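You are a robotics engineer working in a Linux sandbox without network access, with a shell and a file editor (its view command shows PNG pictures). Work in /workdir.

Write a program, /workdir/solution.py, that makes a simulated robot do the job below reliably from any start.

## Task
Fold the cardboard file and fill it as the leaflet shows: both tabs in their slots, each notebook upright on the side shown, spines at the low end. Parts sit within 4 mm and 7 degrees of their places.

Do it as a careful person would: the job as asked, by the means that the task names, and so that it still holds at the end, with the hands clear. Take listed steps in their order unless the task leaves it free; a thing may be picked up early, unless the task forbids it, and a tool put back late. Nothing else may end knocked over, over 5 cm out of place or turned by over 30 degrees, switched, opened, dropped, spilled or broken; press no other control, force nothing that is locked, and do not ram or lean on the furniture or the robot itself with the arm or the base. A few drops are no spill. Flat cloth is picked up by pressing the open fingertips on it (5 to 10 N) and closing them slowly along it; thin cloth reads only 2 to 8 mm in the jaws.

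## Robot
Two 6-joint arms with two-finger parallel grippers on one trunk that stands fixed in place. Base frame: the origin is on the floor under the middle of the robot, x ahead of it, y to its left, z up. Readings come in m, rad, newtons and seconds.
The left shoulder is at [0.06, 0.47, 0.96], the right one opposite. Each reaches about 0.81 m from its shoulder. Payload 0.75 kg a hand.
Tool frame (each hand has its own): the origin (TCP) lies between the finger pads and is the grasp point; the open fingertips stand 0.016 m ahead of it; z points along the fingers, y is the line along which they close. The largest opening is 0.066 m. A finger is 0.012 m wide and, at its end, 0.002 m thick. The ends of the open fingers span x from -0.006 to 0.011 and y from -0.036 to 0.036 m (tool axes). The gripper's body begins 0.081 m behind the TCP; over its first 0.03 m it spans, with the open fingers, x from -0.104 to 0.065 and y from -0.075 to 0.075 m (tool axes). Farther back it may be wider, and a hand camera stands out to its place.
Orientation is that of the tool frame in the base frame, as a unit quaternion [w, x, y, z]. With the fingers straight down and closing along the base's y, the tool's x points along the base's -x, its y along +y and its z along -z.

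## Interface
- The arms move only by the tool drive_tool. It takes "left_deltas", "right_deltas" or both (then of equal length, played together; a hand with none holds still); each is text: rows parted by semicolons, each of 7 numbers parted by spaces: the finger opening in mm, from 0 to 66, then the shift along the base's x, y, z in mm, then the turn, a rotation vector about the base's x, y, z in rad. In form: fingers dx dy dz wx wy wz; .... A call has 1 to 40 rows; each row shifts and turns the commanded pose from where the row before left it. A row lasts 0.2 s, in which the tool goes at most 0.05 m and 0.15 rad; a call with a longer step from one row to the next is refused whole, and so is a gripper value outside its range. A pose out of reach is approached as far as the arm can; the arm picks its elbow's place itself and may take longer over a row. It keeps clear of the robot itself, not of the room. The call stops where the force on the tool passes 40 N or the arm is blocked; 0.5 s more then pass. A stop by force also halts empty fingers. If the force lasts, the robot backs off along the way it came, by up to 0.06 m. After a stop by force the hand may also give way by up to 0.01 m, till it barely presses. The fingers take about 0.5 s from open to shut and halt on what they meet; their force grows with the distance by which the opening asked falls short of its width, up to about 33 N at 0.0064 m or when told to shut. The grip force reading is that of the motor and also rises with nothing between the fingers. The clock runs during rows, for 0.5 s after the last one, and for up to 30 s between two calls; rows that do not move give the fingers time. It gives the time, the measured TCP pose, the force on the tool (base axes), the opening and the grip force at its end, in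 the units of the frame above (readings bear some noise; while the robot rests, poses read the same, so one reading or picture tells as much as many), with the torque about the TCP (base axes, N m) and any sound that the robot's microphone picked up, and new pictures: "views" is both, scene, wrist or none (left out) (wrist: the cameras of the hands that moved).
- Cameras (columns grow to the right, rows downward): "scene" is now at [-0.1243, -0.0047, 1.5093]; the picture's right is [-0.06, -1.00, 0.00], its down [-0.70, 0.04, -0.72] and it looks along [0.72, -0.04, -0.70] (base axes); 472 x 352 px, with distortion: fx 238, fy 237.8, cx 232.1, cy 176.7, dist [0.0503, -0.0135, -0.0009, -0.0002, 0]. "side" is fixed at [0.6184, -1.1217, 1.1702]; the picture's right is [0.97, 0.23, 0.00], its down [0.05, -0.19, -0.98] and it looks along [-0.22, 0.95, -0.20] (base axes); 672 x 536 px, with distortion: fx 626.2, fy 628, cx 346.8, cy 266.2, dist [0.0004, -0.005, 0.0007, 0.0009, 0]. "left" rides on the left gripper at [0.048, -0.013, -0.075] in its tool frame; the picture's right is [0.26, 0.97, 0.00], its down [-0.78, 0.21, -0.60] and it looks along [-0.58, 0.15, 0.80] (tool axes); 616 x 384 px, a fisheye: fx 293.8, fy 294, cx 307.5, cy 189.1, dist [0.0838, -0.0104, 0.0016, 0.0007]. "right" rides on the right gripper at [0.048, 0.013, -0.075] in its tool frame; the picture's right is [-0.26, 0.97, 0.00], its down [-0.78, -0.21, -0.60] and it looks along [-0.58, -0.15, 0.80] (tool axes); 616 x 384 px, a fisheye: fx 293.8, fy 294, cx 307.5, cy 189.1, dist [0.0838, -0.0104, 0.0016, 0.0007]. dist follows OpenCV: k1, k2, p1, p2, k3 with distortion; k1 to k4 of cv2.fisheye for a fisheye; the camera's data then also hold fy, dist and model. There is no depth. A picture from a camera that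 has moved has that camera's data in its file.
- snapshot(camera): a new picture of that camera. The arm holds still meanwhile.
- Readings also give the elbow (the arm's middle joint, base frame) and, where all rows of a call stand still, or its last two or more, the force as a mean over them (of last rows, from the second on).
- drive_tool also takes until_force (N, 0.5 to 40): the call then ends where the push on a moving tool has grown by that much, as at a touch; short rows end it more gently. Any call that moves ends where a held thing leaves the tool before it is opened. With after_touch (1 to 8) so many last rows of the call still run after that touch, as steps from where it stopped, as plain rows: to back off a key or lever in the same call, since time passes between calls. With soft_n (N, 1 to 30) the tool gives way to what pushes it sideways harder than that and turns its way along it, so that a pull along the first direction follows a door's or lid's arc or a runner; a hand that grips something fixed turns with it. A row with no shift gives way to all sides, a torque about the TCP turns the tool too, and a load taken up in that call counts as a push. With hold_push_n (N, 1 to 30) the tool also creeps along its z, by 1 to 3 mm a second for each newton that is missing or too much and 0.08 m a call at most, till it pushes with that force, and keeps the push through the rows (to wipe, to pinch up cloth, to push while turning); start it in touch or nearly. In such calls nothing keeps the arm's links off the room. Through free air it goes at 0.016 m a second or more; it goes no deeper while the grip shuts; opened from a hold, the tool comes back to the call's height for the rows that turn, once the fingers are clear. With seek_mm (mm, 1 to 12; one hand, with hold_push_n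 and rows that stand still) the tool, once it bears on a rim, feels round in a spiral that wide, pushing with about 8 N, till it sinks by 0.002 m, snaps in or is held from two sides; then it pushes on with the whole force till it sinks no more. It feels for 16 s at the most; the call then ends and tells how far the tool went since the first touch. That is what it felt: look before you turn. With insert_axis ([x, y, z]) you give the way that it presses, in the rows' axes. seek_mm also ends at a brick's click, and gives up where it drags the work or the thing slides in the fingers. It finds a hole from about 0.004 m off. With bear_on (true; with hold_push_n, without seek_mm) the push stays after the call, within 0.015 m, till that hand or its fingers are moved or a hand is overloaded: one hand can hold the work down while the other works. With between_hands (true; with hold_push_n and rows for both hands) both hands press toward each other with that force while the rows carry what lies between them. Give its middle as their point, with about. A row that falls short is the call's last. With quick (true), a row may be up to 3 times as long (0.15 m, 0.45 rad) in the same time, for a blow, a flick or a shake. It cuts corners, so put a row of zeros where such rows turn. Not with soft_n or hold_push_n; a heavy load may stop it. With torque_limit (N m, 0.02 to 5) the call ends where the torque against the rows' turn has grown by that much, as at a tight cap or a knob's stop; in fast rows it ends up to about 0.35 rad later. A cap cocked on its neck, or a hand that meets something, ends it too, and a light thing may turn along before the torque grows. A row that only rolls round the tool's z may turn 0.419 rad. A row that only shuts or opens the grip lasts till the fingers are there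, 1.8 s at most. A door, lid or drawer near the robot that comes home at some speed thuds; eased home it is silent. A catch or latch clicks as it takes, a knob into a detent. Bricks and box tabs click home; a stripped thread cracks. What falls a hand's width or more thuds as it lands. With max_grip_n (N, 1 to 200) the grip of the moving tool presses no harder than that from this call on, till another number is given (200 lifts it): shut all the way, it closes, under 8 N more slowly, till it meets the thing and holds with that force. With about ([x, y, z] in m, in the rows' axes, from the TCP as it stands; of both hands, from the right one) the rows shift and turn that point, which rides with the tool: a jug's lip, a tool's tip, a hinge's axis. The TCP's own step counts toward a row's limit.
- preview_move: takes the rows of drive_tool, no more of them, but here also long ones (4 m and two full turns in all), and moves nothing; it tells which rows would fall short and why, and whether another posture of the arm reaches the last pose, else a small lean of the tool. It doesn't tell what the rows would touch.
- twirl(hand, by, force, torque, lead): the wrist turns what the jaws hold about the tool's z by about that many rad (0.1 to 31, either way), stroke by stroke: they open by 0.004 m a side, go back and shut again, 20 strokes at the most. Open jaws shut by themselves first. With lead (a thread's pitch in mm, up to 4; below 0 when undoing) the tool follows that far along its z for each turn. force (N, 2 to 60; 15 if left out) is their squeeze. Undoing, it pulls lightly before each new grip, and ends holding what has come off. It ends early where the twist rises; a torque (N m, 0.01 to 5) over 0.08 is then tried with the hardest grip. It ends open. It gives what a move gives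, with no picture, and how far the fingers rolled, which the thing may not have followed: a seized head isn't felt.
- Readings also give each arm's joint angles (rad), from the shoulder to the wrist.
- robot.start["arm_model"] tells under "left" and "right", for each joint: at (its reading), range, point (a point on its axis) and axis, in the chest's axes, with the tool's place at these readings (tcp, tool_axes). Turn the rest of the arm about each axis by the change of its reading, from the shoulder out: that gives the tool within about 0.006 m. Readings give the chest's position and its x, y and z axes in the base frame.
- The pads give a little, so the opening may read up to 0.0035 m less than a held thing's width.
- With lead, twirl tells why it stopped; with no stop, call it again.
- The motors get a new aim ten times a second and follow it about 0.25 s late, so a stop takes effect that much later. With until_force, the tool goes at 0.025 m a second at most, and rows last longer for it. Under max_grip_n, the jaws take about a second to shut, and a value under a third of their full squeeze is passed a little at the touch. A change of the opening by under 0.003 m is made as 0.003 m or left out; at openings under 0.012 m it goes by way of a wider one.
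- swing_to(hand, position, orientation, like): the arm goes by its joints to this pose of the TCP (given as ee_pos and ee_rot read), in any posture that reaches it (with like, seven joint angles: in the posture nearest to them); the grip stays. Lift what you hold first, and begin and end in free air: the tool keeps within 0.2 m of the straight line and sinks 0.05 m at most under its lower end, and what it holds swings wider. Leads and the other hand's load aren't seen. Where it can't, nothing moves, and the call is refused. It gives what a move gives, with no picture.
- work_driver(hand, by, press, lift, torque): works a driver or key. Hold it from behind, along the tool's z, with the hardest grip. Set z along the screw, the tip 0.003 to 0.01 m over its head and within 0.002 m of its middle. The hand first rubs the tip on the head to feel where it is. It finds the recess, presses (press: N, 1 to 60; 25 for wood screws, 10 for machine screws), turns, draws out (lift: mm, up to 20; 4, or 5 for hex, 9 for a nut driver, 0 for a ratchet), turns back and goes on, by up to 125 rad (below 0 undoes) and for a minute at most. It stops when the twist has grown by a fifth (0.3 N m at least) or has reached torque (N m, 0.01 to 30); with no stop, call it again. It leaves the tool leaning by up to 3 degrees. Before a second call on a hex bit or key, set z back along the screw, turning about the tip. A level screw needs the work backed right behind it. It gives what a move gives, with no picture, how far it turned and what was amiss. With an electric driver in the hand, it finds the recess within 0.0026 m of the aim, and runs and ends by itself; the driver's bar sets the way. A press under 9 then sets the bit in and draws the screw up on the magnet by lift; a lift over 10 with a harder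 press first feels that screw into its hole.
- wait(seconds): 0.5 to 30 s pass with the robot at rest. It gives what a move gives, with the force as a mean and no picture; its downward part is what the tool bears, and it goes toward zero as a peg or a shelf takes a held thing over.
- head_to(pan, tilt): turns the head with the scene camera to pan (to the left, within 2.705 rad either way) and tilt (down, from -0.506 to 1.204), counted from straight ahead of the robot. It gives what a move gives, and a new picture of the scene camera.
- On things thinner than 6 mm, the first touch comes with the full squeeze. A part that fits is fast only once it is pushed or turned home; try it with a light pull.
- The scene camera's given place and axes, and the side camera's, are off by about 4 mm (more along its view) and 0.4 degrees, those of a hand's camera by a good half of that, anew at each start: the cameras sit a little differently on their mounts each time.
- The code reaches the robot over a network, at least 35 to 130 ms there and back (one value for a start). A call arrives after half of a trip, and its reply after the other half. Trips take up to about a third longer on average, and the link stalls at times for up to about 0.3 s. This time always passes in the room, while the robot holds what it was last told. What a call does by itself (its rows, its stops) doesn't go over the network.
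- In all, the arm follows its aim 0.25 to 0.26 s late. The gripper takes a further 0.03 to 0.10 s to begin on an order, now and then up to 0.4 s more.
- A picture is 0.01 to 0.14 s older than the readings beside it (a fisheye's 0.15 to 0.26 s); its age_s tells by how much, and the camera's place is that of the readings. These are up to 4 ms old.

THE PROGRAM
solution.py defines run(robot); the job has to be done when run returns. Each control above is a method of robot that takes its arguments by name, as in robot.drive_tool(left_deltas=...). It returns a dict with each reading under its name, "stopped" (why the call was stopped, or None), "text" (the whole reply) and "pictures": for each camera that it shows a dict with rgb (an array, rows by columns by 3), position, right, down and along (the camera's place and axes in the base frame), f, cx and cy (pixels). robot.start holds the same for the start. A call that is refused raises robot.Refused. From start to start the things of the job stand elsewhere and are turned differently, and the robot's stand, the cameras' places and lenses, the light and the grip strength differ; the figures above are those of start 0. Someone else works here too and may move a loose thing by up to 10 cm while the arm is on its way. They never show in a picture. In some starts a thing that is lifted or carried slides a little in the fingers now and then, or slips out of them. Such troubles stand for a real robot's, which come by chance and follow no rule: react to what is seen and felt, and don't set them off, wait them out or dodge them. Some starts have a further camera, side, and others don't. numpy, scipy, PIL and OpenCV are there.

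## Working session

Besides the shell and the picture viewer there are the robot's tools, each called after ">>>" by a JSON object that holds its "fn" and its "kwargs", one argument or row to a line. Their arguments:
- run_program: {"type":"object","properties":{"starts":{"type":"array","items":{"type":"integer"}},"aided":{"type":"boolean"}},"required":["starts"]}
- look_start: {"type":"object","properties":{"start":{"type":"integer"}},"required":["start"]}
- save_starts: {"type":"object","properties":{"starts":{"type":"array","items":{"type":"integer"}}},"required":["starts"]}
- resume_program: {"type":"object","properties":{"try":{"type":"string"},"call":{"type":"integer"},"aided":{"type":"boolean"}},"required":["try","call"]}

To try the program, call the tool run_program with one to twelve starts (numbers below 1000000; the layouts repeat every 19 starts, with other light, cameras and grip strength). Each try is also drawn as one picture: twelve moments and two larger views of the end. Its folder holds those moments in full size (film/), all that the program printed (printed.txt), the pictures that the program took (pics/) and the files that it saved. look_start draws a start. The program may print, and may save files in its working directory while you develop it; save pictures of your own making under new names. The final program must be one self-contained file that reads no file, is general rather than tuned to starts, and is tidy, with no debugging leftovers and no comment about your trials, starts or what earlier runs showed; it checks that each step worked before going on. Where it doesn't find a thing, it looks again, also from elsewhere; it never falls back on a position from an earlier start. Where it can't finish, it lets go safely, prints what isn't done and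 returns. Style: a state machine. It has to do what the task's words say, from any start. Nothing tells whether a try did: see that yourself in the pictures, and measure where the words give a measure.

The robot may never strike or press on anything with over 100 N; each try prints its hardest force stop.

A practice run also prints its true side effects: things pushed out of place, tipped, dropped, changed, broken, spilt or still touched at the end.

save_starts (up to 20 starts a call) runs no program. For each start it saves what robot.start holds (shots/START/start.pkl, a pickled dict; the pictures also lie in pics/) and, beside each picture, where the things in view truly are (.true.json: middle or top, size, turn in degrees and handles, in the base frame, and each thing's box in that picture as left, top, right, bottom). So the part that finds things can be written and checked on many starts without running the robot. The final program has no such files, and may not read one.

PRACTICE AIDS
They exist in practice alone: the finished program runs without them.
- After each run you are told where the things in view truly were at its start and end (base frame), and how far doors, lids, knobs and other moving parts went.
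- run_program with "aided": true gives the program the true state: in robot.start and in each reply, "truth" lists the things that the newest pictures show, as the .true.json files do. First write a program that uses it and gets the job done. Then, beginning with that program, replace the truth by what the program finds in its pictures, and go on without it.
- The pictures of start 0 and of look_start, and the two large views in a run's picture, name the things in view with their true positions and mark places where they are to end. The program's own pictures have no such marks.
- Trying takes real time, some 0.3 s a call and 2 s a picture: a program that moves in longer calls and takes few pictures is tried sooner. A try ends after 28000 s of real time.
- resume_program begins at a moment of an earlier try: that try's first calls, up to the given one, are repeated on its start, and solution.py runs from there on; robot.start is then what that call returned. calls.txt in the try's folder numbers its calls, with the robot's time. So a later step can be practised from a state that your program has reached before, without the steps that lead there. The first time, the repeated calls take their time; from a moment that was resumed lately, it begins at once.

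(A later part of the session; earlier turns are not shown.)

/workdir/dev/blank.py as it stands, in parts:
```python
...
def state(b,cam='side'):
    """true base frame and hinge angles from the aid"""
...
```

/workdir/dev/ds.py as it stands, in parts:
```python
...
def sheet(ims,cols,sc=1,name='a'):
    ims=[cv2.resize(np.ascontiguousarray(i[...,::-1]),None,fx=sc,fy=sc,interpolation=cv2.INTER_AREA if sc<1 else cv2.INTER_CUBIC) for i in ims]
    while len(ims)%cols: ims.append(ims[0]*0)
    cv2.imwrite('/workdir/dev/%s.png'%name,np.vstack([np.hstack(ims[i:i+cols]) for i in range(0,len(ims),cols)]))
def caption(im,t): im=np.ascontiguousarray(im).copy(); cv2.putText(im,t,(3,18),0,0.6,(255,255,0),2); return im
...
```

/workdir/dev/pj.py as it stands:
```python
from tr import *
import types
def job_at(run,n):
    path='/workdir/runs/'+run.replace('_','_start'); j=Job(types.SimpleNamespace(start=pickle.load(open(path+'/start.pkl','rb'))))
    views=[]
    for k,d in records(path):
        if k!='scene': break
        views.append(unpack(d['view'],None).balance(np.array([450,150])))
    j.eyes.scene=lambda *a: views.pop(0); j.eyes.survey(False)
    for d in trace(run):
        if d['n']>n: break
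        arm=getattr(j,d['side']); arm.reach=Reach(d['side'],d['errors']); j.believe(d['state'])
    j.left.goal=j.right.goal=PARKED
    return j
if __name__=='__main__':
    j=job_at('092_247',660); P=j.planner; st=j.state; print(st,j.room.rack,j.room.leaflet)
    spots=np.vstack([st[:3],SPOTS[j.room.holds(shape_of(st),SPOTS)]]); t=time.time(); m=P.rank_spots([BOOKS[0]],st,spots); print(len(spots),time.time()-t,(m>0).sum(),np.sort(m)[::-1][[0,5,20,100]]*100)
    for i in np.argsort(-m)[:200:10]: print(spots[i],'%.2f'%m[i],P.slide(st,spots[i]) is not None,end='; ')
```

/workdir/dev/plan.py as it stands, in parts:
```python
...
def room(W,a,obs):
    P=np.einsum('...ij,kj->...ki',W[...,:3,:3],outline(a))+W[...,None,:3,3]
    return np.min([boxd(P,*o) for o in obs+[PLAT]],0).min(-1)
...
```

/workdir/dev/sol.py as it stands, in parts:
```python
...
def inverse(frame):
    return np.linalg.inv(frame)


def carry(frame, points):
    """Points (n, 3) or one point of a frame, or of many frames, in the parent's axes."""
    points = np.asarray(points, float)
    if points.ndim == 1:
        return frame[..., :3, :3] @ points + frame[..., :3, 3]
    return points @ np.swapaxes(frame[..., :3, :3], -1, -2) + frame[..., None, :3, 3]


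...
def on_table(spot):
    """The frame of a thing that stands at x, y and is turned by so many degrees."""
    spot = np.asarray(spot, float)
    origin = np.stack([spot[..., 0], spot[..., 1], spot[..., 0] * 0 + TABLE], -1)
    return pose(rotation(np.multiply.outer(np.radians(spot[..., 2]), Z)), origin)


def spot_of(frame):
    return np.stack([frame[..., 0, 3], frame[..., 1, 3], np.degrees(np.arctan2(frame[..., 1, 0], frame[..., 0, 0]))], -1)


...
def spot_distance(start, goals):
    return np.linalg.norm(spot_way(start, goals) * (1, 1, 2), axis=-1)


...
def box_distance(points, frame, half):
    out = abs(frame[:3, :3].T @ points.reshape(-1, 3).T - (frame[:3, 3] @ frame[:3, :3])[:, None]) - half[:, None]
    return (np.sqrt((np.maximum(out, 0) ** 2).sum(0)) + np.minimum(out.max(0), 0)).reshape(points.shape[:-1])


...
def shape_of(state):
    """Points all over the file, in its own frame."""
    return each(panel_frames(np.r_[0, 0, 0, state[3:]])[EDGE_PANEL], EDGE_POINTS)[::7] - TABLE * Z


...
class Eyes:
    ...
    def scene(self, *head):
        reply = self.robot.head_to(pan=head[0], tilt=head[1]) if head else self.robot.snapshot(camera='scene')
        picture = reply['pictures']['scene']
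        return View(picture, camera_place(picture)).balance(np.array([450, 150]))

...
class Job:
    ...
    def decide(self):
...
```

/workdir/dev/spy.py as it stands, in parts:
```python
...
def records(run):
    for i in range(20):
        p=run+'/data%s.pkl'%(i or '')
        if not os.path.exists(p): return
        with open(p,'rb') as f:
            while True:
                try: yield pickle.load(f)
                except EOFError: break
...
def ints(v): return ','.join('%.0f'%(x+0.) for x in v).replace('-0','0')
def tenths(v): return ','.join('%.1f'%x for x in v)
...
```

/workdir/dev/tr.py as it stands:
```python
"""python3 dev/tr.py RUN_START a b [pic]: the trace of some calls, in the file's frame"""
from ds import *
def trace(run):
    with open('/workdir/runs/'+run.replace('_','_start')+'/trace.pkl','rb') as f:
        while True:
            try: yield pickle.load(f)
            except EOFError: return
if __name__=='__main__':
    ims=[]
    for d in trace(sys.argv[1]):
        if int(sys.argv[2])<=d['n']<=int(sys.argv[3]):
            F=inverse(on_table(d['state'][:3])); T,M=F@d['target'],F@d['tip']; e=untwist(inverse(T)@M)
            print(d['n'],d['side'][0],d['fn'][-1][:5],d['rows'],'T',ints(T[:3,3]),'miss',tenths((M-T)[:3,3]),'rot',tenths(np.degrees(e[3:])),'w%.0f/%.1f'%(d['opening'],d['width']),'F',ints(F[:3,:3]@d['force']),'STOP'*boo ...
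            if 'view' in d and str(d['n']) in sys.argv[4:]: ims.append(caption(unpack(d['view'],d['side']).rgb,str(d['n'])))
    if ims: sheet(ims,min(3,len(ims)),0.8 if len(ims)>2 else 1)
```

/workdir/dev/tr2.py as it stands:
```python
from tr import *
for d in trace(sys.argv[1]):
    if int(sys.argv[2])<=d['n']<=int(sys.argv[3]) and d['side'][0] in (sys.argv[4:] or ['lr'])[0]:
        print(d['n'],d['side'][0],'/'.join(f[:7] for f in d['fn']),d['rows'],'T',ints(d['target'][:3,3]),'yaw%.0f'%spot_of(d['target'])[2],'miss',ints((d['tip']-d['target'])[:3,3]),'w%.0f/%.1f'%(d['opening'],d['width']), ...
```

>>> {"fn": "run_program", "kwargs": {
  "starts": [244,247,248,256],
  "aided": true
}}

```text
start 244: the program ran to its end; ended at 1672 s after 882 calls; force stops 0; side effects: none; picture: runs/094_start244/film.png
truly, at the start (base frame, m): cardboard file middle [0.359, 0.267, 0.741], turned -39.0 degrees; orange notebook middle [0.581, -0.05, 0.842], turned 62.0 degrees; green notebook middle [0.645, -0.084, 0.855], turned 62.0 degrees; cardboard file first side middle [0.317, 0.196, 0.741], turned to -0.0 degrees (shut 90.0, open 0.0); cardboard file first side tall ear middle [0.386, 0.129, 0.741], turned to 0.0 degrees (shut 90.0, open 0.0); notebook rack middle [0.613, -0.067, 0.775], turned -28.0 degrees; cardboard file first side low ear middle [0.239, 0.288, 0.741], turned to 0.0 degrees (shut 90.0, open 0.0); cardboard file tall outer wall middle [0.482, 0.168, 0.741], turned to 0.0 degrees (shut 90.0, open 0.0); cardboard file low outer wall middle [0.26, 0.346, 0.741], turned to 0.0 degrees (shut 90.0, open 0.0); cardboard file second side middle [0.419, 0.323, 0.741], turned to -0.0 degrees (shut 90.0, open 0.0); cardboard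 file second side low ear middle [0.312, 0.38, 0.741], turned to 0.0 degrees (shut 90.0, open 0.0); cardboard file tall wall top middle [0.532, 0.128, 0.741], turned to -0.0 degrees (shut 90.0, open 0.0); cardboard file low wall top middle [0.235, 0.366, 0.741], turned to -0.0 degrees (shut 90.0, open 0.0); cardboard file second side tall ear middle [0.499, 0.269, 0.741], turned to 0.0 degrees (shut 90.0, open 0.0); cardboard file tall inner wall middle [0.58, 0.089, 0.741], turned to -0.0 degrees (shut 90.0, open 0.0); cardboard file low inner wall middle [0.21, 0.386, 0.741], turned to -0.0 degrees (shut 90.0, open 0.0)
truly, at the end (base frame, m): cardboard file middle [0.421, 0.076, 0.741], turned 130.0 degrees; orange notebook middle [0.705, -0.276, 0.842], turned 165.0 degrees; green notebook middle [0.723, -0.207, 0.855], turned 165.0 degrees; file leaflet middle [0.601, 0.394, 0.873], turned -40.0 degrees; cardboard file tall wall top middle [0.361, 0.149, 0.862], turned to 94.2 degrees (shut 90.0, open 0.0); cardboard file first side tall ear middle [0.374, 0.16, 0.8], turned to 89.0 degrees (shut 90.0, open 0.0); blue cloth middle [0.389, 0.743, 0.761], its own corners [[0.342, 0.836, 0.741], [0.367, 0.726, 0.741], [0.441, 0.614, 0.741], [0.426, 0.844, 0.744]], 24% lying open; cardboard file tall outer wall middle [0.359, 0.151, 0.802], turned to 89.8 degrees (shut 90.0, open 0.0)
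truly, parts that move: cardboard file first side turns from 90 (shut) to 0 (open) degrees: -0 at the start, -0 to 122.9 on the way, 90.6 at the end; cardboard file first side tall ear turns from 90 (shut) to 0 (open) degrees: 0 at the start, -3.8 to 118.7 on the way, 89 at the end; cardboard file first side low ear turns from 90 (shut) to 0 (open) degrees: 0 at the start, 0 to 118.9 on the way, 89 at the end; cardboard file tall outer wall turns from 90 (shut) to 0 (open) degrees: 0 at the start, -1.8 to 90.6 on the way, 89.8 at the end; cardboard file low outer wall turns from 90 (shut) to 0 (open) degrees: 0 at the start, -5.4 to 100.1 on the way, 89.5 at the end; cardboard file second side turns from 90 (shut) to 0 (open) degrees: -0 at the start, -0 to 118.4 on the way, 90.6 at the end; cardboard file second side low ear turns from 90 (shut) to 0 (open) degrees: 0 at the start, 0 to 117.3 on the way, 89 at the end; cardboard file tall wall top turns from 90 (shut) to 0 (open) degrees: -0 at the start, -0.2 to 157 on the way, 94.2 at the end
Trouble: the orange notebook is not where it should be
Trouble: the orange notebook is not where it should be
Trouble: the orange notebook is not where it should be
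Trouble: the orange notebook is not where it should be
Trouble: the orange notebook is not where it should be
Trouble: the orange notebook is not where it should be
Not done: put the orange notebook in its place; put the green notebook in its place.

start 247: the program ran to its end; ended at 1557 s after 838 calls; force stops 0; side effects: none; picture: runs/094_start247/film.png
truly, at the start (base frame, m): cardboard file middle [0.372, 0.171, 0.741], turned -71.0 degrees; orange notebook middle [0.638, -0.188, 0.842], turned 75.0 degrees; green notebook middle [0.708, -0.207, 0.855], turned 75.0 degrees; cardboard file first side middle [0.298, 0.133, 0.741], turned to -0.0 degrees (shut 90.0, open 0.0); cardboard file first side tall ear middle [0.322, 0.04, 0.741], turned to 0.0 degrees (shut 90.0, open 0.0); cardboard file tall outer wall middle [0.423, 0.022, 0.741], turned to 0.0 degrees (shut 90.0, open 0.0); cardboard file second side middle [0.452, 0.187, 0.741], turned to -0.0 degrees (shut 90.0, open 0.0); cardboard file second side tall ear middle [0.492, 0.099, 0.741], turned to 0.0 degrees (shut 90.0, open 0.0); cardboard file first side low ear middle [0.281, 0.253, 0.741], turned to 0.0 degrees (shut 90.0, open 0.0); cardboard file tall wall top middle [0.444, -0.039, 0.741], turned to -0.0 degrees (shut 90.0, open 0.0); cardboard file low outer wall middle [0.33, 0.291, 0.741], turned to 0.0 degrees (shut 90.0, open 0.0); cardboard file second side low ear middle [0.392, 0.291, 0.741], turned to 0.0 degrees (shut 90.0, open 0.0); cardboard file low wall top middle [0.32, 0.321, 0.741], turned to -0.0 degrees (shut 90.0, open 0.0); cardboard file tall inner wall middle [0.465, -0.098, 0.741], turned to -0.0 degrees (shut 90.0, open 0.0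); cardboard file low inner wall middle [0.309, 0.351, 0.741], turned to -0.0 degrees (shut 90.0, open 0.0); file leaflet middle [0.635, 0.355, 0.873], turned -46.0 degrees
truly, at the end (base frame, m): cardboard file middle [0.406, 0.034, 0.741], turned 109.0 degrees; orange notebook middle [0.42, 0.039, 0.835], turned 109.0 degrees; green notebook middle [0.394, 0.031, 0.848], turned 110.0 degrees; file leaflet middle [0.633, 0.376, 0.873], turned -48.0 degrees; blue cloth middle [0.459, 0.674, 0.761], its own corners [[0.413, 0.765, 0.741], [0.438, 0.656, 0.741], [0.512, 0.55, 0.741], [0.498, 0.774, 0.745]], 24% lying open; cardboard file tall wall top middle [0.375, 0.122, 0.862], turned to 94.8 degrees (shut 90.0, open 0.0)
truly, parts that move: cardboard file first side turns from 90 (shut) to 0 (open) degrees: -0 at the start, -0 to 122.7 on the way, 90.6 at the end; cardboard file first side tall ear turns from 90 (shut) to 0 (open) degrees: 0 at the start, 0 to 118.2 on the way, 89 at the end; cardboard file tall outer wall turns from 90 (shut) to 0 (open) degrees: 0 at the start, -0.8 to 90.9 on the way, 89.8 at the end; cardboard file second side turns from 90 (shut) to 0 (open) degrees: -0 at the start, -0 to 124.8 on the way, 90.6 at the end; cardboard file second side tall ear turns from 90 (shut) to 0 (open) degrees: 0 at the start, 0 to 117.2 on the way, 89 at the end; cardboard file first side low ear turns from 90 (shut) to 0 (open) degrees: 0 at the start, 0 to 119.1 on the way, 89 at the end; cardboard file tall wall top turns from 90 (shut) to 0 (open) degrees: -0 at the start, -0.7 to 156.8 on the way, 94.8 at the end; cardboard file low outer wall turns from 90 (shut) to 0 (open) degrees: 0 at the start, -4 to 95.7 on the way, 89.5 at the end
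The file is folded and filled.

start 248: the program ran to its end; ended at 1876 s after 1073 calls; force stops 1, the hardest at 44 N; side effects: none; picture: runs/094_start248/film.png
truly, at the start (base frame, m): cardboard file middle [0.35, 0.13, 0.741], turned -70.0 degrees; orange notebook middle [0.678, -0.124, 0.842], turned 15.0 degrees; green notebook middle [0.696, -0.194, 0.855], turned 15.0 degrees; cardboard file tall inner wall middle [0.449, -0.136, 0.741], turned to -0.0 degrees (shut 90.0, open 0.0); cardboard file tall wall top middle [0.427, -0.078, 0.741], turned to -0.0 degrees (shut 90.0, open 0.0); cardboard file first side middle [0.277, 0.091, 0.741], turned to -0.0 degrees (shut 90.0, open 0.0); cardboard file first side tall ear middle [0.303, -0.002, 0.741], turned to 0.0 degrees (shut 90.0, open 0.0); cardboard file second side middle [0.43, 0.148, 0.741], turned to -0.0 degrees (shut 90.0, open 0.0); cardboard file first side low ear middle [0.257, 0.21, 0.741], turned to 0.0 degrees (shut 90.0, open 0.0); cardboard file tall outer wall middle [0.405, -0.018, 0.741], turned to 0.0 degrees (shut 90.0, open 0.0); cardboard file low outer wall middle [0.305, 0.249, 0.741], turned to 0.0 degrees (shut 90.0, open 0.0); cardboard file second side low ear middle [0.367, 0.251, 0.741], turned to 0.0 degrees (shut 90.0, open 0.0); cardboard file low wall top middle [0.294, 0.279, 0.741], turned to -0.0 degrees (shut 90.0, open 0.0); cardboard file second side tall ear middle [0.471, 0.061, 0.741], turned to 0.0 degrees (shut 90.0, open 0.0); cardboard file low inner wall middle [0.283, 0.309, 0.741], turned to -0.0 degrees (shut 90.0, open 0.0); file leaflet middle [0.626, 0.277, 0.873], turned -44.0 degrees
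truly, at the end (base frame, m): cardboard file middle [0.33, -0.081, 0.741], turned -31.0 degrees; orange notebook middle [0.322, -0.096, 0.835], turned -31.0 degrees; green notebook middle [0.336, -0.001, 0.845], turned -30.0 degrees; blue cloth middle [0.424, 0.637, 0.761], its own corners [[0.378, 0.73, 0.741], [0.402, 0.62, 0.741], [0.477, 0.508, 0.741], [0.462, 0.737, 0.744]], 24% lying open; file leaflet middle [0.626, 0.277, 0.873], turned -44.0 degrees; cardboard file tall wall top middle [0.411, -0.13, 0.863], turned to 83.3 degrees (shut 90.0, open 0.0)
truly, parts that move: cardboard file tall inner wall turns from 90 (shut) to 0 (open) degrees: -0 at the start, -0.2 to 100.1 on the way, 96.4 at the end; cardboard file tall wall top turns from 90 (shut) to 0 (open) degrees: -0 at the start, -0.3 to 156.7 on the way, 83.3 at the end; cardboard file first side turns from 90 (shut) to 0 (open) degrees: -0 at the start, -0 to 122.3 on the way, 90.6 at the end; cardboard file first side tall ear turns from 90 (shut) to 0 (open) degrees: 0 at the start, -2.1 to 113.2 on the way, 89 at the end; cardboard file second side turns from 90 (shut) to 0 (open) degrees: -0 at the start, -0 to 123.9 on the way, 88.4 at the end; cardboard file first side low ear turns from 90 (shut) to 0 (open) degrees: 0 at the start, 0 to 120.2 on the way, 89 at the end; cardboard file tall outer wall turns from 90 (shut) to 0 (open) degrees: 0 at the start, -1.3 to 90.8 on the way, 89.8 at the end; cardboard file low outer wall turns from 90 (shut) to 0 (open) degrees: 0 at the start, -0.3 to 98.2 on the way, 89.5 at the end
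Trouble: no room to put the orange notebook in its place
Trouble: no room to put the orange notebook in its place
Trouble: the green notebook does not go into the file
/workdir/dev/sol.py:2068: RuntimeWarning: Mean of empty slice.
  return (state_slopes(state, edge) / view.pixel_size(edge.points)[:, None])[shown] * shown.mean() ** 2 * (0.1 + in_focus)
  ret = ret.dtype.type(ret / rcount)
Trouble: no room to put the green notebook in its place
Trouble: no room to put the green notebook in its place
Trouble: no room to put the green notebook in its place
Trouble: no room to put the green notebook in its place
Trouble: no room to put the green notebook in its place
Not done: put the green notebook in its place.

start 256: the program ran to its end; ended at 1835 s after 1008 calls; force stops 0; side effects: none; picture: runs/094_start256/film.png
truly, at the start (base frame, m): cardboard file middle [0.349, 0.27, 0.741], turned -73.0 degrees; orange notebook middle [0.61, -0.061, 0.842], turned 23.0 degrees; green notebook middle [0.638, -0.128, 0.855], turned 23.0 degrees; cardboard file first side middle [0.274, 0.235, 0.741], turned to -0.0 degrees (shut 90.0, open 0.0); cardboard file second side middle [0.43, 0.283, 0.741], turned to -0.0 degrees (shut 90.0, open 0.0); cardboard file first side low ear middle [0.261, 0.356, 0.741], turned to 0.0 degrees (shut 90.0, open 0.0); cardboard file low outer wall middle [0.312, 0.391, 0.741], turned to 0.0 degrees (shut 90.0, open 0.0); cardboard file second side low ear middle [0.373, 0.39, 0.741], turned to 0.0 degrees (shut 90.0, open 0.0); cardboard file first side tall ear middle [0.294, 0.141, 0.741], turned to 0.0 degrees (shut 90.0, open 0.0); cardboard file second side tall ear middle [0.466, 0.194, 0.741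], turned to 0.0 degrees (shut 90.0, open 0.0); cardboard file low wall top middle [0.302, 0.422, 0.741], turned to -0.0 degrees (shut 90.0, open 0.0); cardboard file tall outer wall middle [0.395, 0.119, 0.741], turned to 0.0 degrees (shut 90.0, open 0.0); cardboard file low inner wall middle [0.293, 0.452, 0.741], turned to -0.0 degrees (shut 90.0, open 0.0); cardboard file tall wall top middle [0.414, 0.058, 0.741], turned to -0.0 degrees (shut 90.0, open 0.0); file leaflet middle [0.636, 0.4, 0.873], turned -46.0 degrees
truly, at the end (base frame, m): cardboard file middle [0.417, 0.012, 0.741], turned 110.0 degrees; orange notebook middle [0.431, 0.017, 0.835], turned 110.0 degrees; green notebook middle [0.405, 0.007, 0.848], turned 109.0 degrees; file leaflet middle [0.636, 0.4, 0.873], turned -46.0 degrees; blue cloth middle [0.389, 0.743, 0.761], its own corners [[0.342, 0.836, 0.741], [0.367, 0.726, 0.741], [0.441, 0.614, 0.741], [0.426, 0.844, 0.744]], 24% lying open
truly, parts that move: cardboard file first side turns from 90 (shut) to 0 (open) degrees: -0 at the start, -0 to 121.5 on the way, 88.9 at the end; cardboard file second side turns from 90 (shut) to 0 (open) degrees: -0 at the start, -0 to 124.6 on the way, 90.6 at the end; cardboard file first side low ear turns from 90 (shut) to 0 (open) degrees: 0 at the start, 0 to 116.6 on the way, 89 at the end; cardboard file low outer wall turns from 90 (shut) to 0 (open) degrees: 0 at the start, -2.2 to 97.1 on the way, 89.5 at the end; cardboard file second side low ear turns from 90 (shut) to 0 (open) degrees: 0 at the start, 0 to 117.3 on the way, 89 at the end; cardboard file first side tall ear turns from 90 (shut) to 0 (open) degrees: 0 at the start, 0 to 118.5 on the way, 89 at the end; cardboard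 file second side tall ear turns from 90 (shut) to 0 (open) degrees: 0 at the start, 0 to 111.1 on the way, 89 at the end; cardboard file low wall top turns from 90 (shut) to 0 (open) degrees: -0 at the start, -0.4 to 119.4 on the way, 83.4 at the end
Trouble: what the hand came for does not look as it did
Trouble: what the hand came for does not look as it did
Trouble: what the hand came for does not look as it did
The file is folded and filled.
```

```bash
cd /workdir; for s in 244 247 248 256; do echo "== $s"; grep -E "RECOVER|STOP|SHORT|MOVED|^   (orange|green)|orange:|green:|END" runs/094_start$s/out.txt | sed -E 's/ F [0-9?\/]+ S [0-9?\/]+ L [0-9?\/]+ T [0-9?\/]+//' | cut -c1-190; done
```

```text
== 244
   orange r4 true tilt 0.0 FAILED 
 784 (look)                       @423,77,129 RECOVER(the orange notebook is not where it should be)
   orange r4 true tilt 0.0 FAILED 
 803 (look)                       @423,77,129 RECOVER(the orange notebook is not where it should be)
   orange r4 true tilt 0.0 FAILED 
 822 (look)                       @423,77,129 RECOVER(the orange notebook is not where it should be)
   orange r4 true tilt 0.0 FAILED 
 841 (look)                       @423,77,129 RECOVER(the orange notebook is not where it should be)
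   orange r4 true tilt 0.0 FAILED 
 860 (look)                       @423,77,129 RECOVER(the orange notebook is not where it should be)
   orange r4 true tilt 0.0 FAILED 
 879 (look)                       @423,77,129 RECOVER(the orange notebook is not where it should be)
END (look)  sim 1672 real 1893 cpu 460
== 247
   orange r2 true tilt 0.0 err -0.3,0.3,-0.2 yaw -0.4 seen -0.0,0.0  
   orange held2 true @0.8,5.5,158.5 yaw 1.8 tilt 0.0 err -1.0,0.5,-0.7 yaw -0.4 seen -0.2,0.3  
   orange held2 true @1.4,7.4,142.5 yaw -0.2 tilt 1.0 err -2.1,-0.4,-0.7 yaw 0.2 seen 0.7,0.4  (file err 0.0,-0.3,0.0 v4)
   orange l2 true @0.8,-0.2,-0.5 yaw -0.4 tilt 0.0 err -1.2,0.1,-0.2 yaw 0.3 seen -0.0,0.0  (file err 0.4,-0.8,0.5)
 738 orange:(75, -16),(0, 160),1(0.23) @403,42,109 v4 (file err -0.2,-0.1,-0.2 v4) (file err -0.1,-1.0,0.1)
   orange l2 true @0.8,-0.2,-0.5 yaw -0.4 tilt 0.0 err -1.0,0.3,-0.4 yaw 0.3 seen 0.0,0.0  
   green r2 true tilt 0.0 err -0.3,0.3,-0.6 yaw -0.2 seen 0.0,-0.1  
   green held2 true @2.9,7.7,211.0 yaw -0.4 tilt 1.0 err -0.6,0.6,-0.8 yaw 0.2 seen -0.7,-0.2  
   green held2 true @0.9,-4.3,149.0 yaw 0.6 tilt 0.0 err -1.1,-0.1,-0.6 yaw -0.6 seen 0.2,0.3  (file err -0.1,-0.9,0.0)
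   green l2 true @1.6,-1.6,0.0 yaw 0.6 tilt 0.0 err -1.1,-0.3,-0.8 yaw 0.1 seen -0.0,0.1  (file err 0.1,-1.0,0.3)
 826 green:(82, -5),(0, 212),4(0.11) @403,42,109 (file err 0.3,-0.4,0.1) (file err 0.1,-0.6,-0.0)
   orange l2 true @0.5,-0.3,-0.5 yaw -0.4 tilt 0.0 err -0.3,0.5,0.1 yaw 0.4 seen -0.0,-0.0  
   green l2 true @1.6,-1.6,0.0 yaw 0.6 tilt 0.0 err -0.8,-0.3,-0.9 yaw -0.1 seen -0.0,0.0  
END (look)  sim 1557 real 1778 cpu 364
== 248
  67 lift first low ear:0(0.31)   @354,134,-70 STOP the force on the tool passed its limit at 44 N
   orange r4 true tilt 0.0 err -1.2,-0.0,0.1 yaw -0.1 seen 0.1,-0.0  
   orange held2 true @-0.9,6.1,157.5 yaw -1.9 tilt 0.0 err -0.7,0.4,-0.6 yaw 0.9 seen -0.2,0.2  
   orange held2 true @-5.6,8.0,147.5 yaw 0.1 tilt 1.0 err -0.1,0.3,0.5 yaw -0.4 seen -1.1,0.0  (file err -5.6,2.3,0.0)
   orange l2 true @-6.7,1.6,-0.5 yaw 1.1 tilt 0.0 err -1.0,2.2,0.3 yaw -1.0 seen -0.0,0.0  (file err -6.5,2.5,0.2)
   orange l2 true @0.4,-2.4,-0.5 yaw 0.1 tilt 0.0 err 0.1,1.5,0.3 yaw -0.9 seen -0.0,0.0  (file err 0.5,1.7,-0.1)
 771 orange:(75, -16),(0, 160),1(0.39) @336,-80,-31 (file err 0.5,1.3,0.2) (file err 0.2,0.2,-1.6)
   orange l2 true @0.4,-2.4,-0.5 yaw 0.1 tilt 0.0 err -0.0,0.2,0.0 yaw 0.5 seen -0.0,-0.0  
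   orange r2 true tilt 0.0 err 0.3,-1.2,-0.2 yaw 0.5 seen 0.0,0.0  
 795 orange                       @336,-80,-31 v4 (file err -1.0,1.7,-0.1 v4) RECOVER(no room to put the orange notebook in its place)
   orange l2 true @0.4,-2.4,-0.5 yaw 0.1 tilt 0.0 err 0.1,1.2,0.1 yaw 0.0 seen 0.0,0.0  
   orange r2 true tilt 0.0 err 0.1,-0.9,-0.5 yaw 0.5 seen -0.1,0.0  
 814 orange                       @336,-80,-31 (file err -0.2,1.3,0.2) RECOVER(no room to put the orange notebook in its place)
   orange l2 true @0.4,-2.4,-0.5 yaw 0.1 tilt 0.0 err 0.3,0.0,-0.6 yaw 0.5 seen 0.0,0.0  
   green r3 true tilt 0.0 err -1.2,0.1,-1.0 yaw -0.3 seen 0.0,-0.0  
   green held2 true @-0.4,13.0,212.0 yaw 0.1 tilt 0.0 err 0.5,0.3,-0.6 yaw -0.0 seen -0.5,-0.0  
   green held2 true @-7.3,3.0,146.0 yaw 1.1 tilt 0.0 err 0.2,0.2,-0.9 yaw -0.6 seen -0.6,0.0  (file err -7.6,3.2,0.4)
   green held2 true @-2.7,3.3,151.0 yaw -0.9 tilt 2.0 err 1.1,-0.3,-0.9 yaw -0.2 seen 1.6,-0.7  (file err 0.2,2.2,-0.2)
   green held2 true @1.9,1.4,146.0 yaw 0.1 tilt 0.0 err -0.3,0.4,-0.9 yaw 0.2 seen -0.8,-0.7  (file err 1.5,2.2,-0.1)
 949 green:(82, -5),(0, 212),1(0.36) @336,-79,-31 v4 (file err -0.2,0.1,0.4 v4) (file err 0.4,2.4,-0.4) RECOVER(the green notebook does not go into the file)
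   orange l2 true @0.5,-2.5,-0.5 yaw 0.1 tilt 0.0 err -1.5,-0.4,-0.5 yaw 0.3 seen -0.0,0.0  
   green r2 true tilt 0.0 err -0.0,-0.2,-0.6 yaw 0.1 seen 0.1,0.1  
 970 green                        @336,-79,-31 e3 (file err 0.2,-2.9,-0.5) RECOVER(no room to put the green notebook in its place)
   orange l2 true @0.5,-2.5,-0.5 yaw 0.1 tilt 0.0 err -1.5,0.1,0.1 yaw 0.3 seen 0.0,-0.0  
   green r2 true tilt 0.0 err -0.8,-0.3,-0.5 yaw 0.1 seen 0.1,0.1  
 992 green                        @336,-79,-31 (file err -0.0,1.2,0.6) RECOVER(no room to put the green notebook in its place)
   orange l2 true @0.5,-2.5,-0.5 yaw 0.1 tilt 0.0 err 0.5,-0.1,-0.1 yaw 0.5 seen -0.0,-0.0  
   green r2 true tilt 0.0 err -0.7,-0.5,-0.3 yaw 0.2 seen 0.0,0.1  
1016 green                        @336,-79,-31 (file err 0.0,1.5,-0.5) RECOVER(no room to put the green notebook in its place)
   orange l2 true @0.5,-2.5,-0.5 yaw 0.1 tilt 0.0 err -0.0,0.3,0.3 yaw 0.3 seen 0.0,0.0  
   green r2 true tilt 0.0 err -0.6,-0.1,-0.7 yaw 0.0 seen 0.1,0.1  
1037 green                        @336,-79,-31 v3 (file err -0.3,0.7,0.4 v3) RECOVER(no room to put the green notebook in its place)
   orange l2 true @0.5,-2.5,-0.5 yaw 0.1 tilt 0.0 err -1.1,-0.1,-0.2 yaw 0.7 seen -0.0,-0.0  
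   green r2 true tilt 0.0 err -0.3,-0.5,-0.7 yaw 0.3 seen 0.1,0.1  
1064 green                        @336,-79,-31 v4 (file err -0.1,1.4,-0.3 v4) RECOVER(no room to put the green notebook in its place)
   orange l2 true @0.5,-2.5,-0.5 yaw 0.1 tilt 0.0 err -0.3,0.5,0.2 yaw 0.5 seen -0.0,-0.0  
END (look)  sim 1876 real 2076 cpu 431
== 256
 141 lift second side:1(0.31)     @461,125,-82 MOVED? RECOVER(what the hand came for does not look as it did)
 177 raise first side:4(0.34)     @465,119,-82 MOVED? RECOVER(what the hand came for does not look as it did)
 235 slide l 360,260,-80          @469,123,-82 MOVED? RECOVER(what the hand came for does not look as it did)
   orange r4 true tilt 0.0 err -0.4,0.3,0.6 yaw -0.0 seen 0.1,-0.0  
   orange held2 true @2.1,7.8,157.5 yaw 0.7 tilt 1.0 err -0.5,0.2,-0.6 yaw -0.1 seen -0.6,-0.0  
   orange held2 true @-1.1,7.8,146.5 yaw 0.7 tilt 1.0 err -0.3,0.8,0.4 yaw -0.3 seen 0.7,0.3  (file err -0.1,-0.3,0.2)
   orange l2 true @1.8,0.0,-0.5 yaw 0.1 tilt 0.0 err -0.5,0.7,0.4 yaw -0.0 seen 0.0,-0.0  (file err 0.4,-0.4,0.5)
   orange l2 true @-0.3,-1.4,-0.5 yaw 0.1 tilt 0.0 err 0.1,0.5,0.4 yaw 0.2 seen 0.0,0.0  (file err -0.2,-0.7,0.4)
 890 orange:(88, -14),(0, 160),0(0.34) @428,19,110 (file err -0.2,0.1,-0.3) (file err -0.2,-0.4,0.5)
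   orange l2 true @-0.3,-1.4,-0.5 yaw 0.1 tilt 0.0 err -0.0,0.4,0.4 yaw 0.2 seen -0.0,-0.0  
   green r2 true tilt 0.0 err 0.8,0.2,-0.6 yaw -0.5 seen 0.1,-0.0  
   green held2 true @1.1,12.1,210.0 yaw 0.1 tilt 0.0 err -0.3,0.6,-0.4 yaw -0.1 seen 0.1,0.5  
   green held2 true @-0.2,-3.3,148.0 yaw -0.9 tilt 0.0 err 0.4,0.0,-1.1 yaw 0.5 seen -0.3,-0.3  (file err 0.3,0.5,-0.3)
   green l2 true @4.7,-0.8,0.0 yaw -0.9 tilt 0.0 err -0.2,0.1,-0.6 yaw 0.0 seen -0.0,0.1  (file err 0.1,-0.1,-0.3)
   green l2 true @-0.7,-1.0,0.0 yaw -0.9 tilt 0.0 err 0.1,-0.1,-0.2 yaw 0.6 seen -0.0,0.0  (file err 0.3,-0.4,0.2)
 995 green:(82, -5),(0, 212),1(0.25) @428,19,110 (file err 0.1,-0.6,-0.3) (file err 0.2,-0.7,0.4)
   orange l2 true @-0.1,-0.3,-0.5 yaw 0.1 tilt 0.0 err -0.1,-0.4,0.4 yaw -0.3 seen 0.0,-0.0  
   green l2 true @-0.7,-1.0,0.0 yaw -0.9 tilt 0.0 err 0.5,0.5,-0.5 yaw 0.0 seen -0.0,-0.0  
END (look)  sim 1835 real 2055 cpu 456
```

```bash
cd /workdir; cat > dev/rk.py <<'EOF'
from ds import *
for run in sorted(sum([glob.glob('/workdir/runs/'+g) for g in sys.argv[1:]],[])):
    last={}; out=[]
    for i,(k,d) in enumerate(records(run)):
        T=d.get('truth')
        if not T: continue
        T=T if isinstance(T,dict) else {t['name']:t for t in T}
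        for n in ('orange notebook','file leaflet'):
            if n in T and T[n]['centre'][2]>0.838:
                s=np.r_[1000*np.array(T[n]['centre'][:2]),T[n]['yaw']]
                if n in last and spot_distance(last[n],s.copy())>8 and abs(T[n]['centre'][2]-(.842 if n[0]=='o' else .873))<.003: out.append('%d %s %s %s>%s'%(i,d.get('doing','')[:16],n[:6],ints(last[n]),ints(s)))
                last[n]=s
    if out: print(run[14:],' | '.join(out))
EOF
python3 dev/rk.py '08*' '09*' | cut -c1-330; cut -c1-100 runs/094_start244/out.txt | grep -n -E "slide|e[0-9][0-9]" | head -20
```

```text
091_start213 52 slide l 280,20,8 orange 380,-111,-25>373,-125,-17 | 59 (look) orange 279,11,80>431,-35,-15
092_start213 10 lift first side: orange 380,-111,-25>378,-117,-22 | 56 slide l 280,20,8 orange 377,-118,-21>365,-128,-14
092_start244 8 slide l 360,200, file l 601,394,-40>610,400,-40
092_start250 20 slide l 360,220, orange 362,-111,34>387,-126,20
094_start244 6 slide l 380,180, orange 581,-50,62>522,-214,132 | 10 slide l 500,120, orange 522,-214,132>705,-276,165
094_start247 24 fold second side file l 635,355,-46>633,376,-48
2:  71 slide l 380,180,-80          @376,179,-79 F 0/0/0 S 0/0/0 L 0/0/0 T 0/0/0 
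4: 108 slide l 500,120,-30          @438,36,-61 F 0/29/0 S 1/0/0 L 1/0/0 T 0/0/0? 
6: 155 slide l 460,140,-50          @450,131,-54 F 18/29/0 S 1/0/0 L 0/0/0 T 0/0/0? 
11: 270 slide l 440,60,-30           @444,57,-29 F 64/17/0 S 23/29/0 L 1/0/-1 T 0/0?/0? 
14: 335 slide l 360,240,-50          @361,241,-51 F 59/17/0 S 62/22/0 L 0/1/0 T 0/0/0 
17: 389 slide l 440,140,-20          @437,140,-20 F 60/17/63 S 56/22/61 L 1/1/0 T 0/0/0 
23: 513 slide l 420,60,70            @421,53,69 F 53/63/63 S 53/62/61 L 52/76/2 T 35/1/1 v4 
28: 724 slide r 420,80,130           @420,81,130 F 50/86/84 S 50/86/84 L 86/83/96 T 84/94/86 
```

View /workdir/runs/094_start244/film.png

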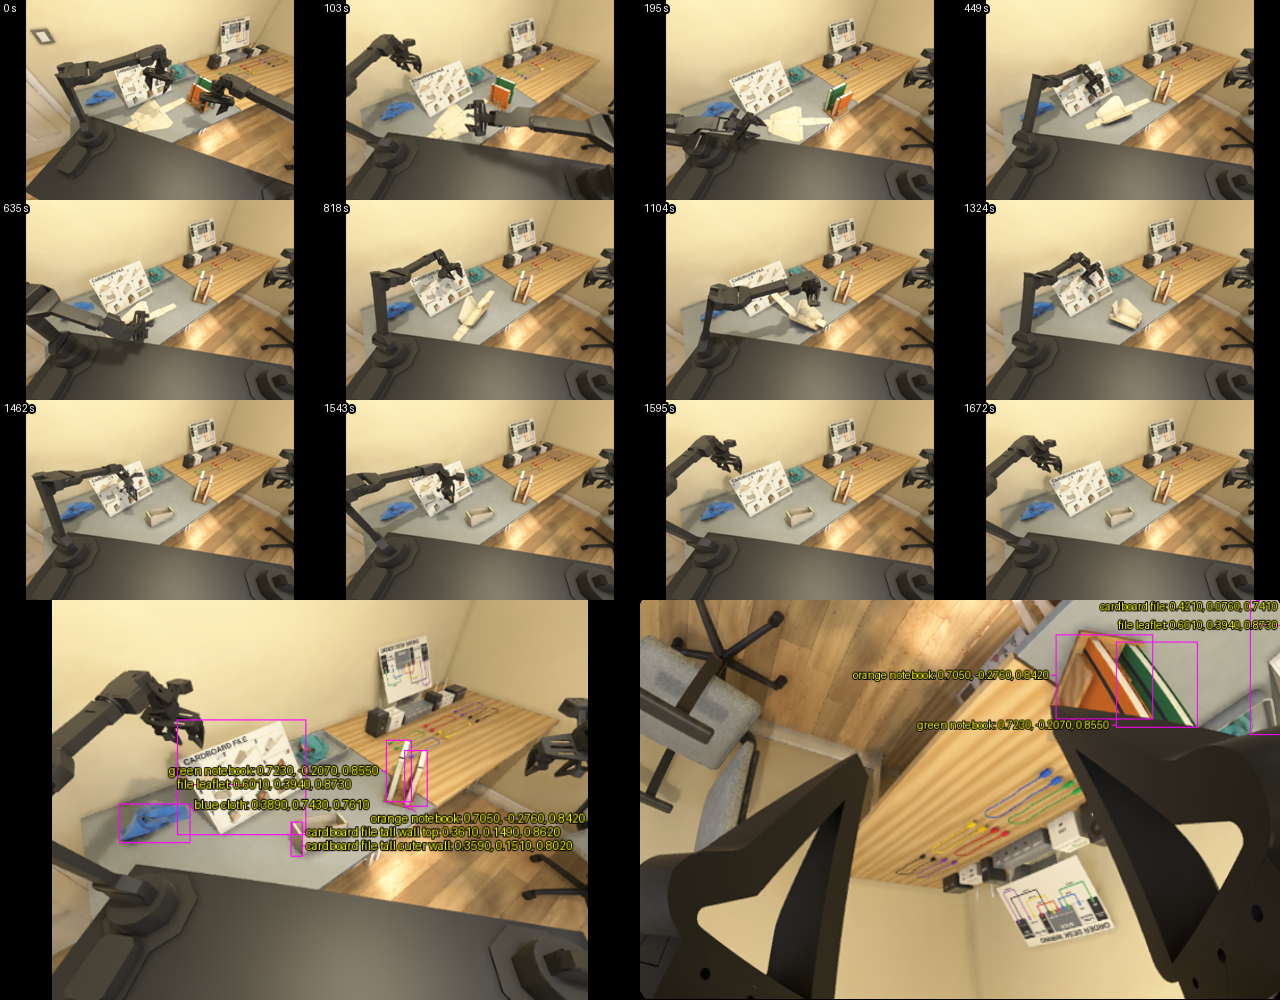

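```bash
cd /workdir; ls runs/094_start244/pics | grep scene | head -14 | tr '\n' ' '; python3 dev/tr2.py 094_244 52 104 | grep -E "slide|move" | cut -c1-100; cat > dev/pk.py <<'EOF'
from pj import *
j=job_at('094_244',54); print(j.room.rack,j.state[:3],[ (k,ints(v[0][:3,3])) for k,v in j.room.things.items()])
a=j.decide(); sc=a.args[1]; sh=shape_of(j.state); F=on_table(j.state[:3])@sc.carried
print([ints(x) for x in spot_of(F)],ints(box_distance(carry(F,sh),*j.room.things['rack']).min(1)))
fs=sorted(glob.glob('/workdir/runs/094_start244/pics/*scene.png'))[2:10]
sheet([caption(cv2.imread(f)[...,::-1],f[-14:]) for f in fs],4,0.85)
EOF
python3 dev/pk.py
```

```text
000_scene.json 000_scene.png 006_scene.json 006_scene.png 007_scene.json 007_scene.png 008_scene.json 008_scene.png 039_scene.json 039_scene.png 060_scene.json 060_scene.png 066_scene.json 066_scene.png 57 l slide/grip 1 T 552,113,800 yaw141 miss 3,-2,3 w66/66.0 F -4,3,1 
58 l slide/move 1 T 552,113,800 yaw141 miss 3,-2,2 w66/66.0 F -4,2,2 
59 l slide/move 3 T 552,113,752 yaw141 miss 1,0,1 w66/66.0 F 2,-1,2 
60 l slide/move 3 T 552,113,740 yaw141 miss 0,0,1 w66/66.0 F -6,5,6 
61 l slide/press 4 T 552,113,741 yaw141 miss 1,0,0 w66/66.0 F 5,-3,9 
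62 l slide/grip 1 T 552,113,741 yaw141 miss 1,2,0 w0/55.7 F 2,-1,8 
63 l slide/press 4 T 552,113,740 yaw141 miss 1,2,1 w0/55.7 F -2,2,6 
64 l slide/move 18 T 423,-61,740 yaw100 miss 2,0,2 w0/55.7 F -9,13,3 
65 l slide/grip 1 T 423,-61,740 yaw100 miss 2,-2,2 w66/65.5 F -4,7,2 
66 l slide/move 4 T 419,-41,797 yaw100 miss -1,3,-4 w66/65.5 F 7,-10,-3 
67 l slide/grip 1 T 419,-41,797 yaw100 miss -2,4,-5 w66/65.5 F 7,-10,-4 
76 l fold/move 1 T 302,259,811 yaw-169 miss -1,0,-2 w64/65.5 F 3,-4,-3 
77 l fold/move 3 T 301,261,753 yaw-169 miss -1,1,0 w64/65.5 F 1,-2,3 
78 l fold/move 3 T 301,261,741 yaw-169 miss -2,2,-1 w64/65.8 F -1,0,6 
82 l fold/move 12 T 303,251,754 yaw-169 miss -4,7,-2 w38/41.4 F -7,9,24 
84 l loosen/move 1 T 303,251,759 yaw-169 miss -1,4,0 w49/49.5 F 0,1,-4 
85 l fold/move 4 T 303,251,824 yaw-169 miss -1,0,-2 w49/49.5 F 0,1,-4 
94 l slide/grip 1 T 343,366,800 yaw101 miss 1,-1,0 w66/66.0 F -5,2,1 
95 l slide/move 1 T 343,366,800 yaw101 miss 1,-1,0 w66/66.0 F -5,2,1 
96 l slide/move 3 T 343,366,752 yaw101 miss 0,1,0 w66/66.0 F 1,0,4 
97 l slide/move 3 T 343,366,740 yaw101 miss -1,1,0 w66/66.0 F 1,0,3 
98 l slide/press 4 T 343,366,740 yaw101 miss 0,1,-1 w66/65.8 F 2,1,14 
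99 l slide/grip 1 T 343,366,740 yaw101 miss 0,1,-1 w0/53.6 F 2,1,10 
100 l slide/press 4 T 343,366,740 yaw101 miss 0,1,-1 w0/53.6 F 1,2,6 
101 l slide/move 16 T 337,214,740 yaw150 miss -1,0,0 w0/61.2 F -6,6,3 
102 l slide/grip 1 T 337,214,740 yaw150 miss 0,-2,0 w66/66.0 F -3,4,1 
103 l slide/move 4 T 337,214,800 yaw150 miss -1,-2,-1 w66/66.0 F 0,1,-4 
104 l slide/grip 1 T 337,214,800 yaw150 miss -1,-2,-1 w66/66.0 F 0,0,-4 
[616. -60.  60.] [361.5 267.8 -39.1] [('platform', '-100,0,700'), ('mast', '-90,0,1200'), ('rack', '616,-60,775'), ('orange', '585,-42,842'), ('green', '647,-78,855'), ('leaflet', '592,379,872'), ('wall', '708,516,740'), (('clutter', 0), '430,740,740'), (('clutter', 1), '943,198,740')]
['361,268,-39', '362,266,-55', '363,261,-61', '365,252,-66', '368,239,-70', '371,223,-74', '375,203,-77', '380,180,-80'] 0,-1,11,20,25,33,50,65
```

View /workdir/dev/a.png

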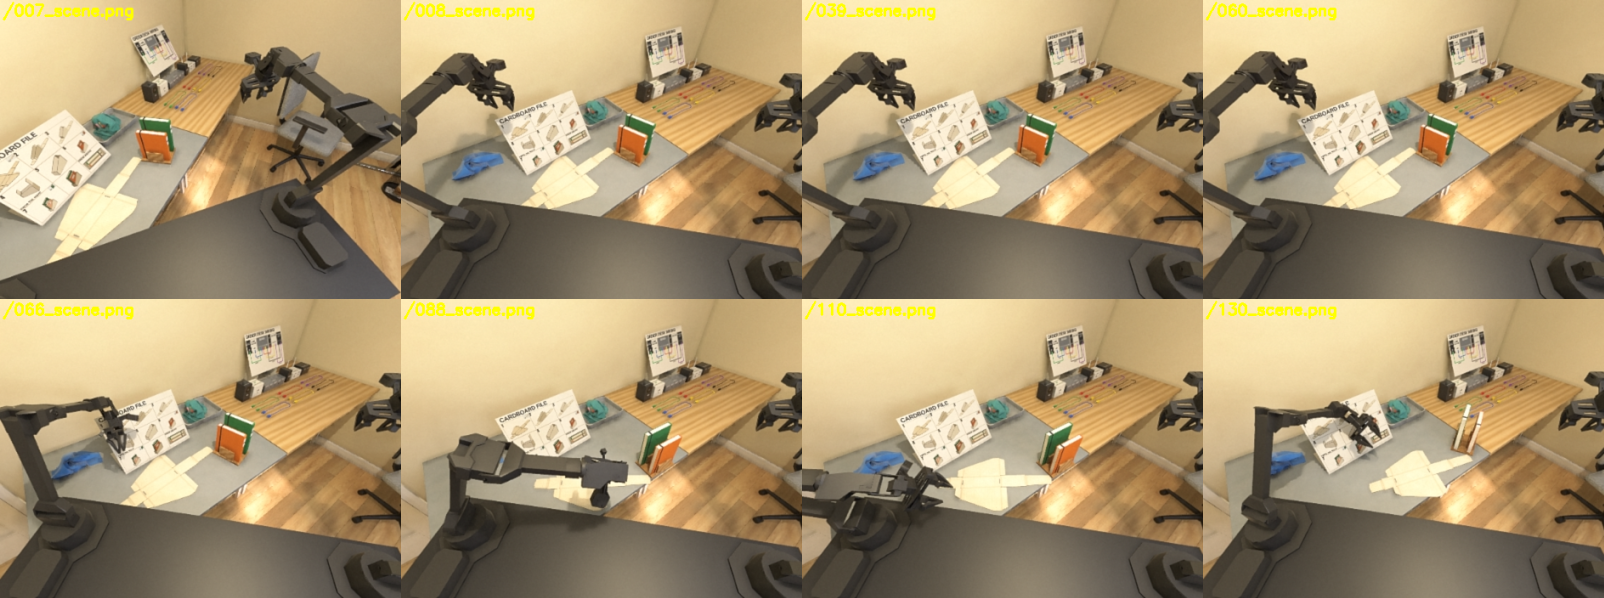

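```bash
cd /workdir; cat > dev/ls.py <<'EOF'
from ds import *
import spy
for i,(k,d) in enumerate(records('/workdir/runs/'+sys.argv[1].replace('_','_start'))):
    if i>=int(sys.argv[2]) and i<=int(sys.argv[3]): print(i,k[0]+d.get('side','')[:1],d.get('doing',d.get('book'))[:6],len(d.get('views',[])),tenths(spot_of(inverse(on_table(d['true'][:3]))@on_table(d['found'][:3]))) if k=='file' and d['found'] is not None else '',end=' | ')
EOF
python3 dev/ls.py 094_248 56 110
```

```text
56 fl stand  2 0.2,-0.1,-1.0 | 57 br orange 4  | 58 hr orange 0  | 59 bl orange 2  | 60 fl orange 2 -5.6,2.3,0.0 | 61 bl orange 2  | 62 fl orange 2 -6.5,2.5,0.2 | 63 bl orange 2  | 64 fl orange 2 0.5,1.7,-0.1 | 65 bl orange 2  | 66 fl orange 2 0.2,0.2,-1.6 | 67 fl orange 2 0.5,1.3,0.2 | 68 bl orange 2  | 69 br orange 2  | 70 fl orange 4 -1.0,1.7,-0.1 | 71 bl orange 2  | 72 br orange 2  | 73 fl orange 2 -0.2,1.3,0.2 | 74 bl orange 2  | 75 br green 3  | 76 hr green: 0  | 77 bl green 2  | 78 fl green: 2 -7.6,3.2,0.4 | 79 bl green 2  | 80 fl green: 2 0.2,2.2,-0.2 | 81 bl green 2  | 82 fl green: 2 1.5,2.2,-0.1 | 83 bl green 2  | 84 fl green: 2 0.4,2.4,-0.4 | 85 fl green: 4 -0.2,0.1,0.4 | 86 bl orange 2  | 87 br green 2  | 88 fl green 2 0.2,-2.9,-0.5 | 89 bl orange 2  | 90 br green 2  | 91 fl green 2 -0.0,1.2,0.6 | 92 bl orange 2  | 93 br green 2  | 94 fl green 2 0.0,1.5,-0.5 | 95 bl orange 2  | 96 br green 2  | 97 fl green 3 -0.3,0.7,0.4 | 98 bl orange 2  | 99 br green 2  | 100 fl green 4 -0.1,1.4,-0.3 | 101 bl orange 2  | 
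```

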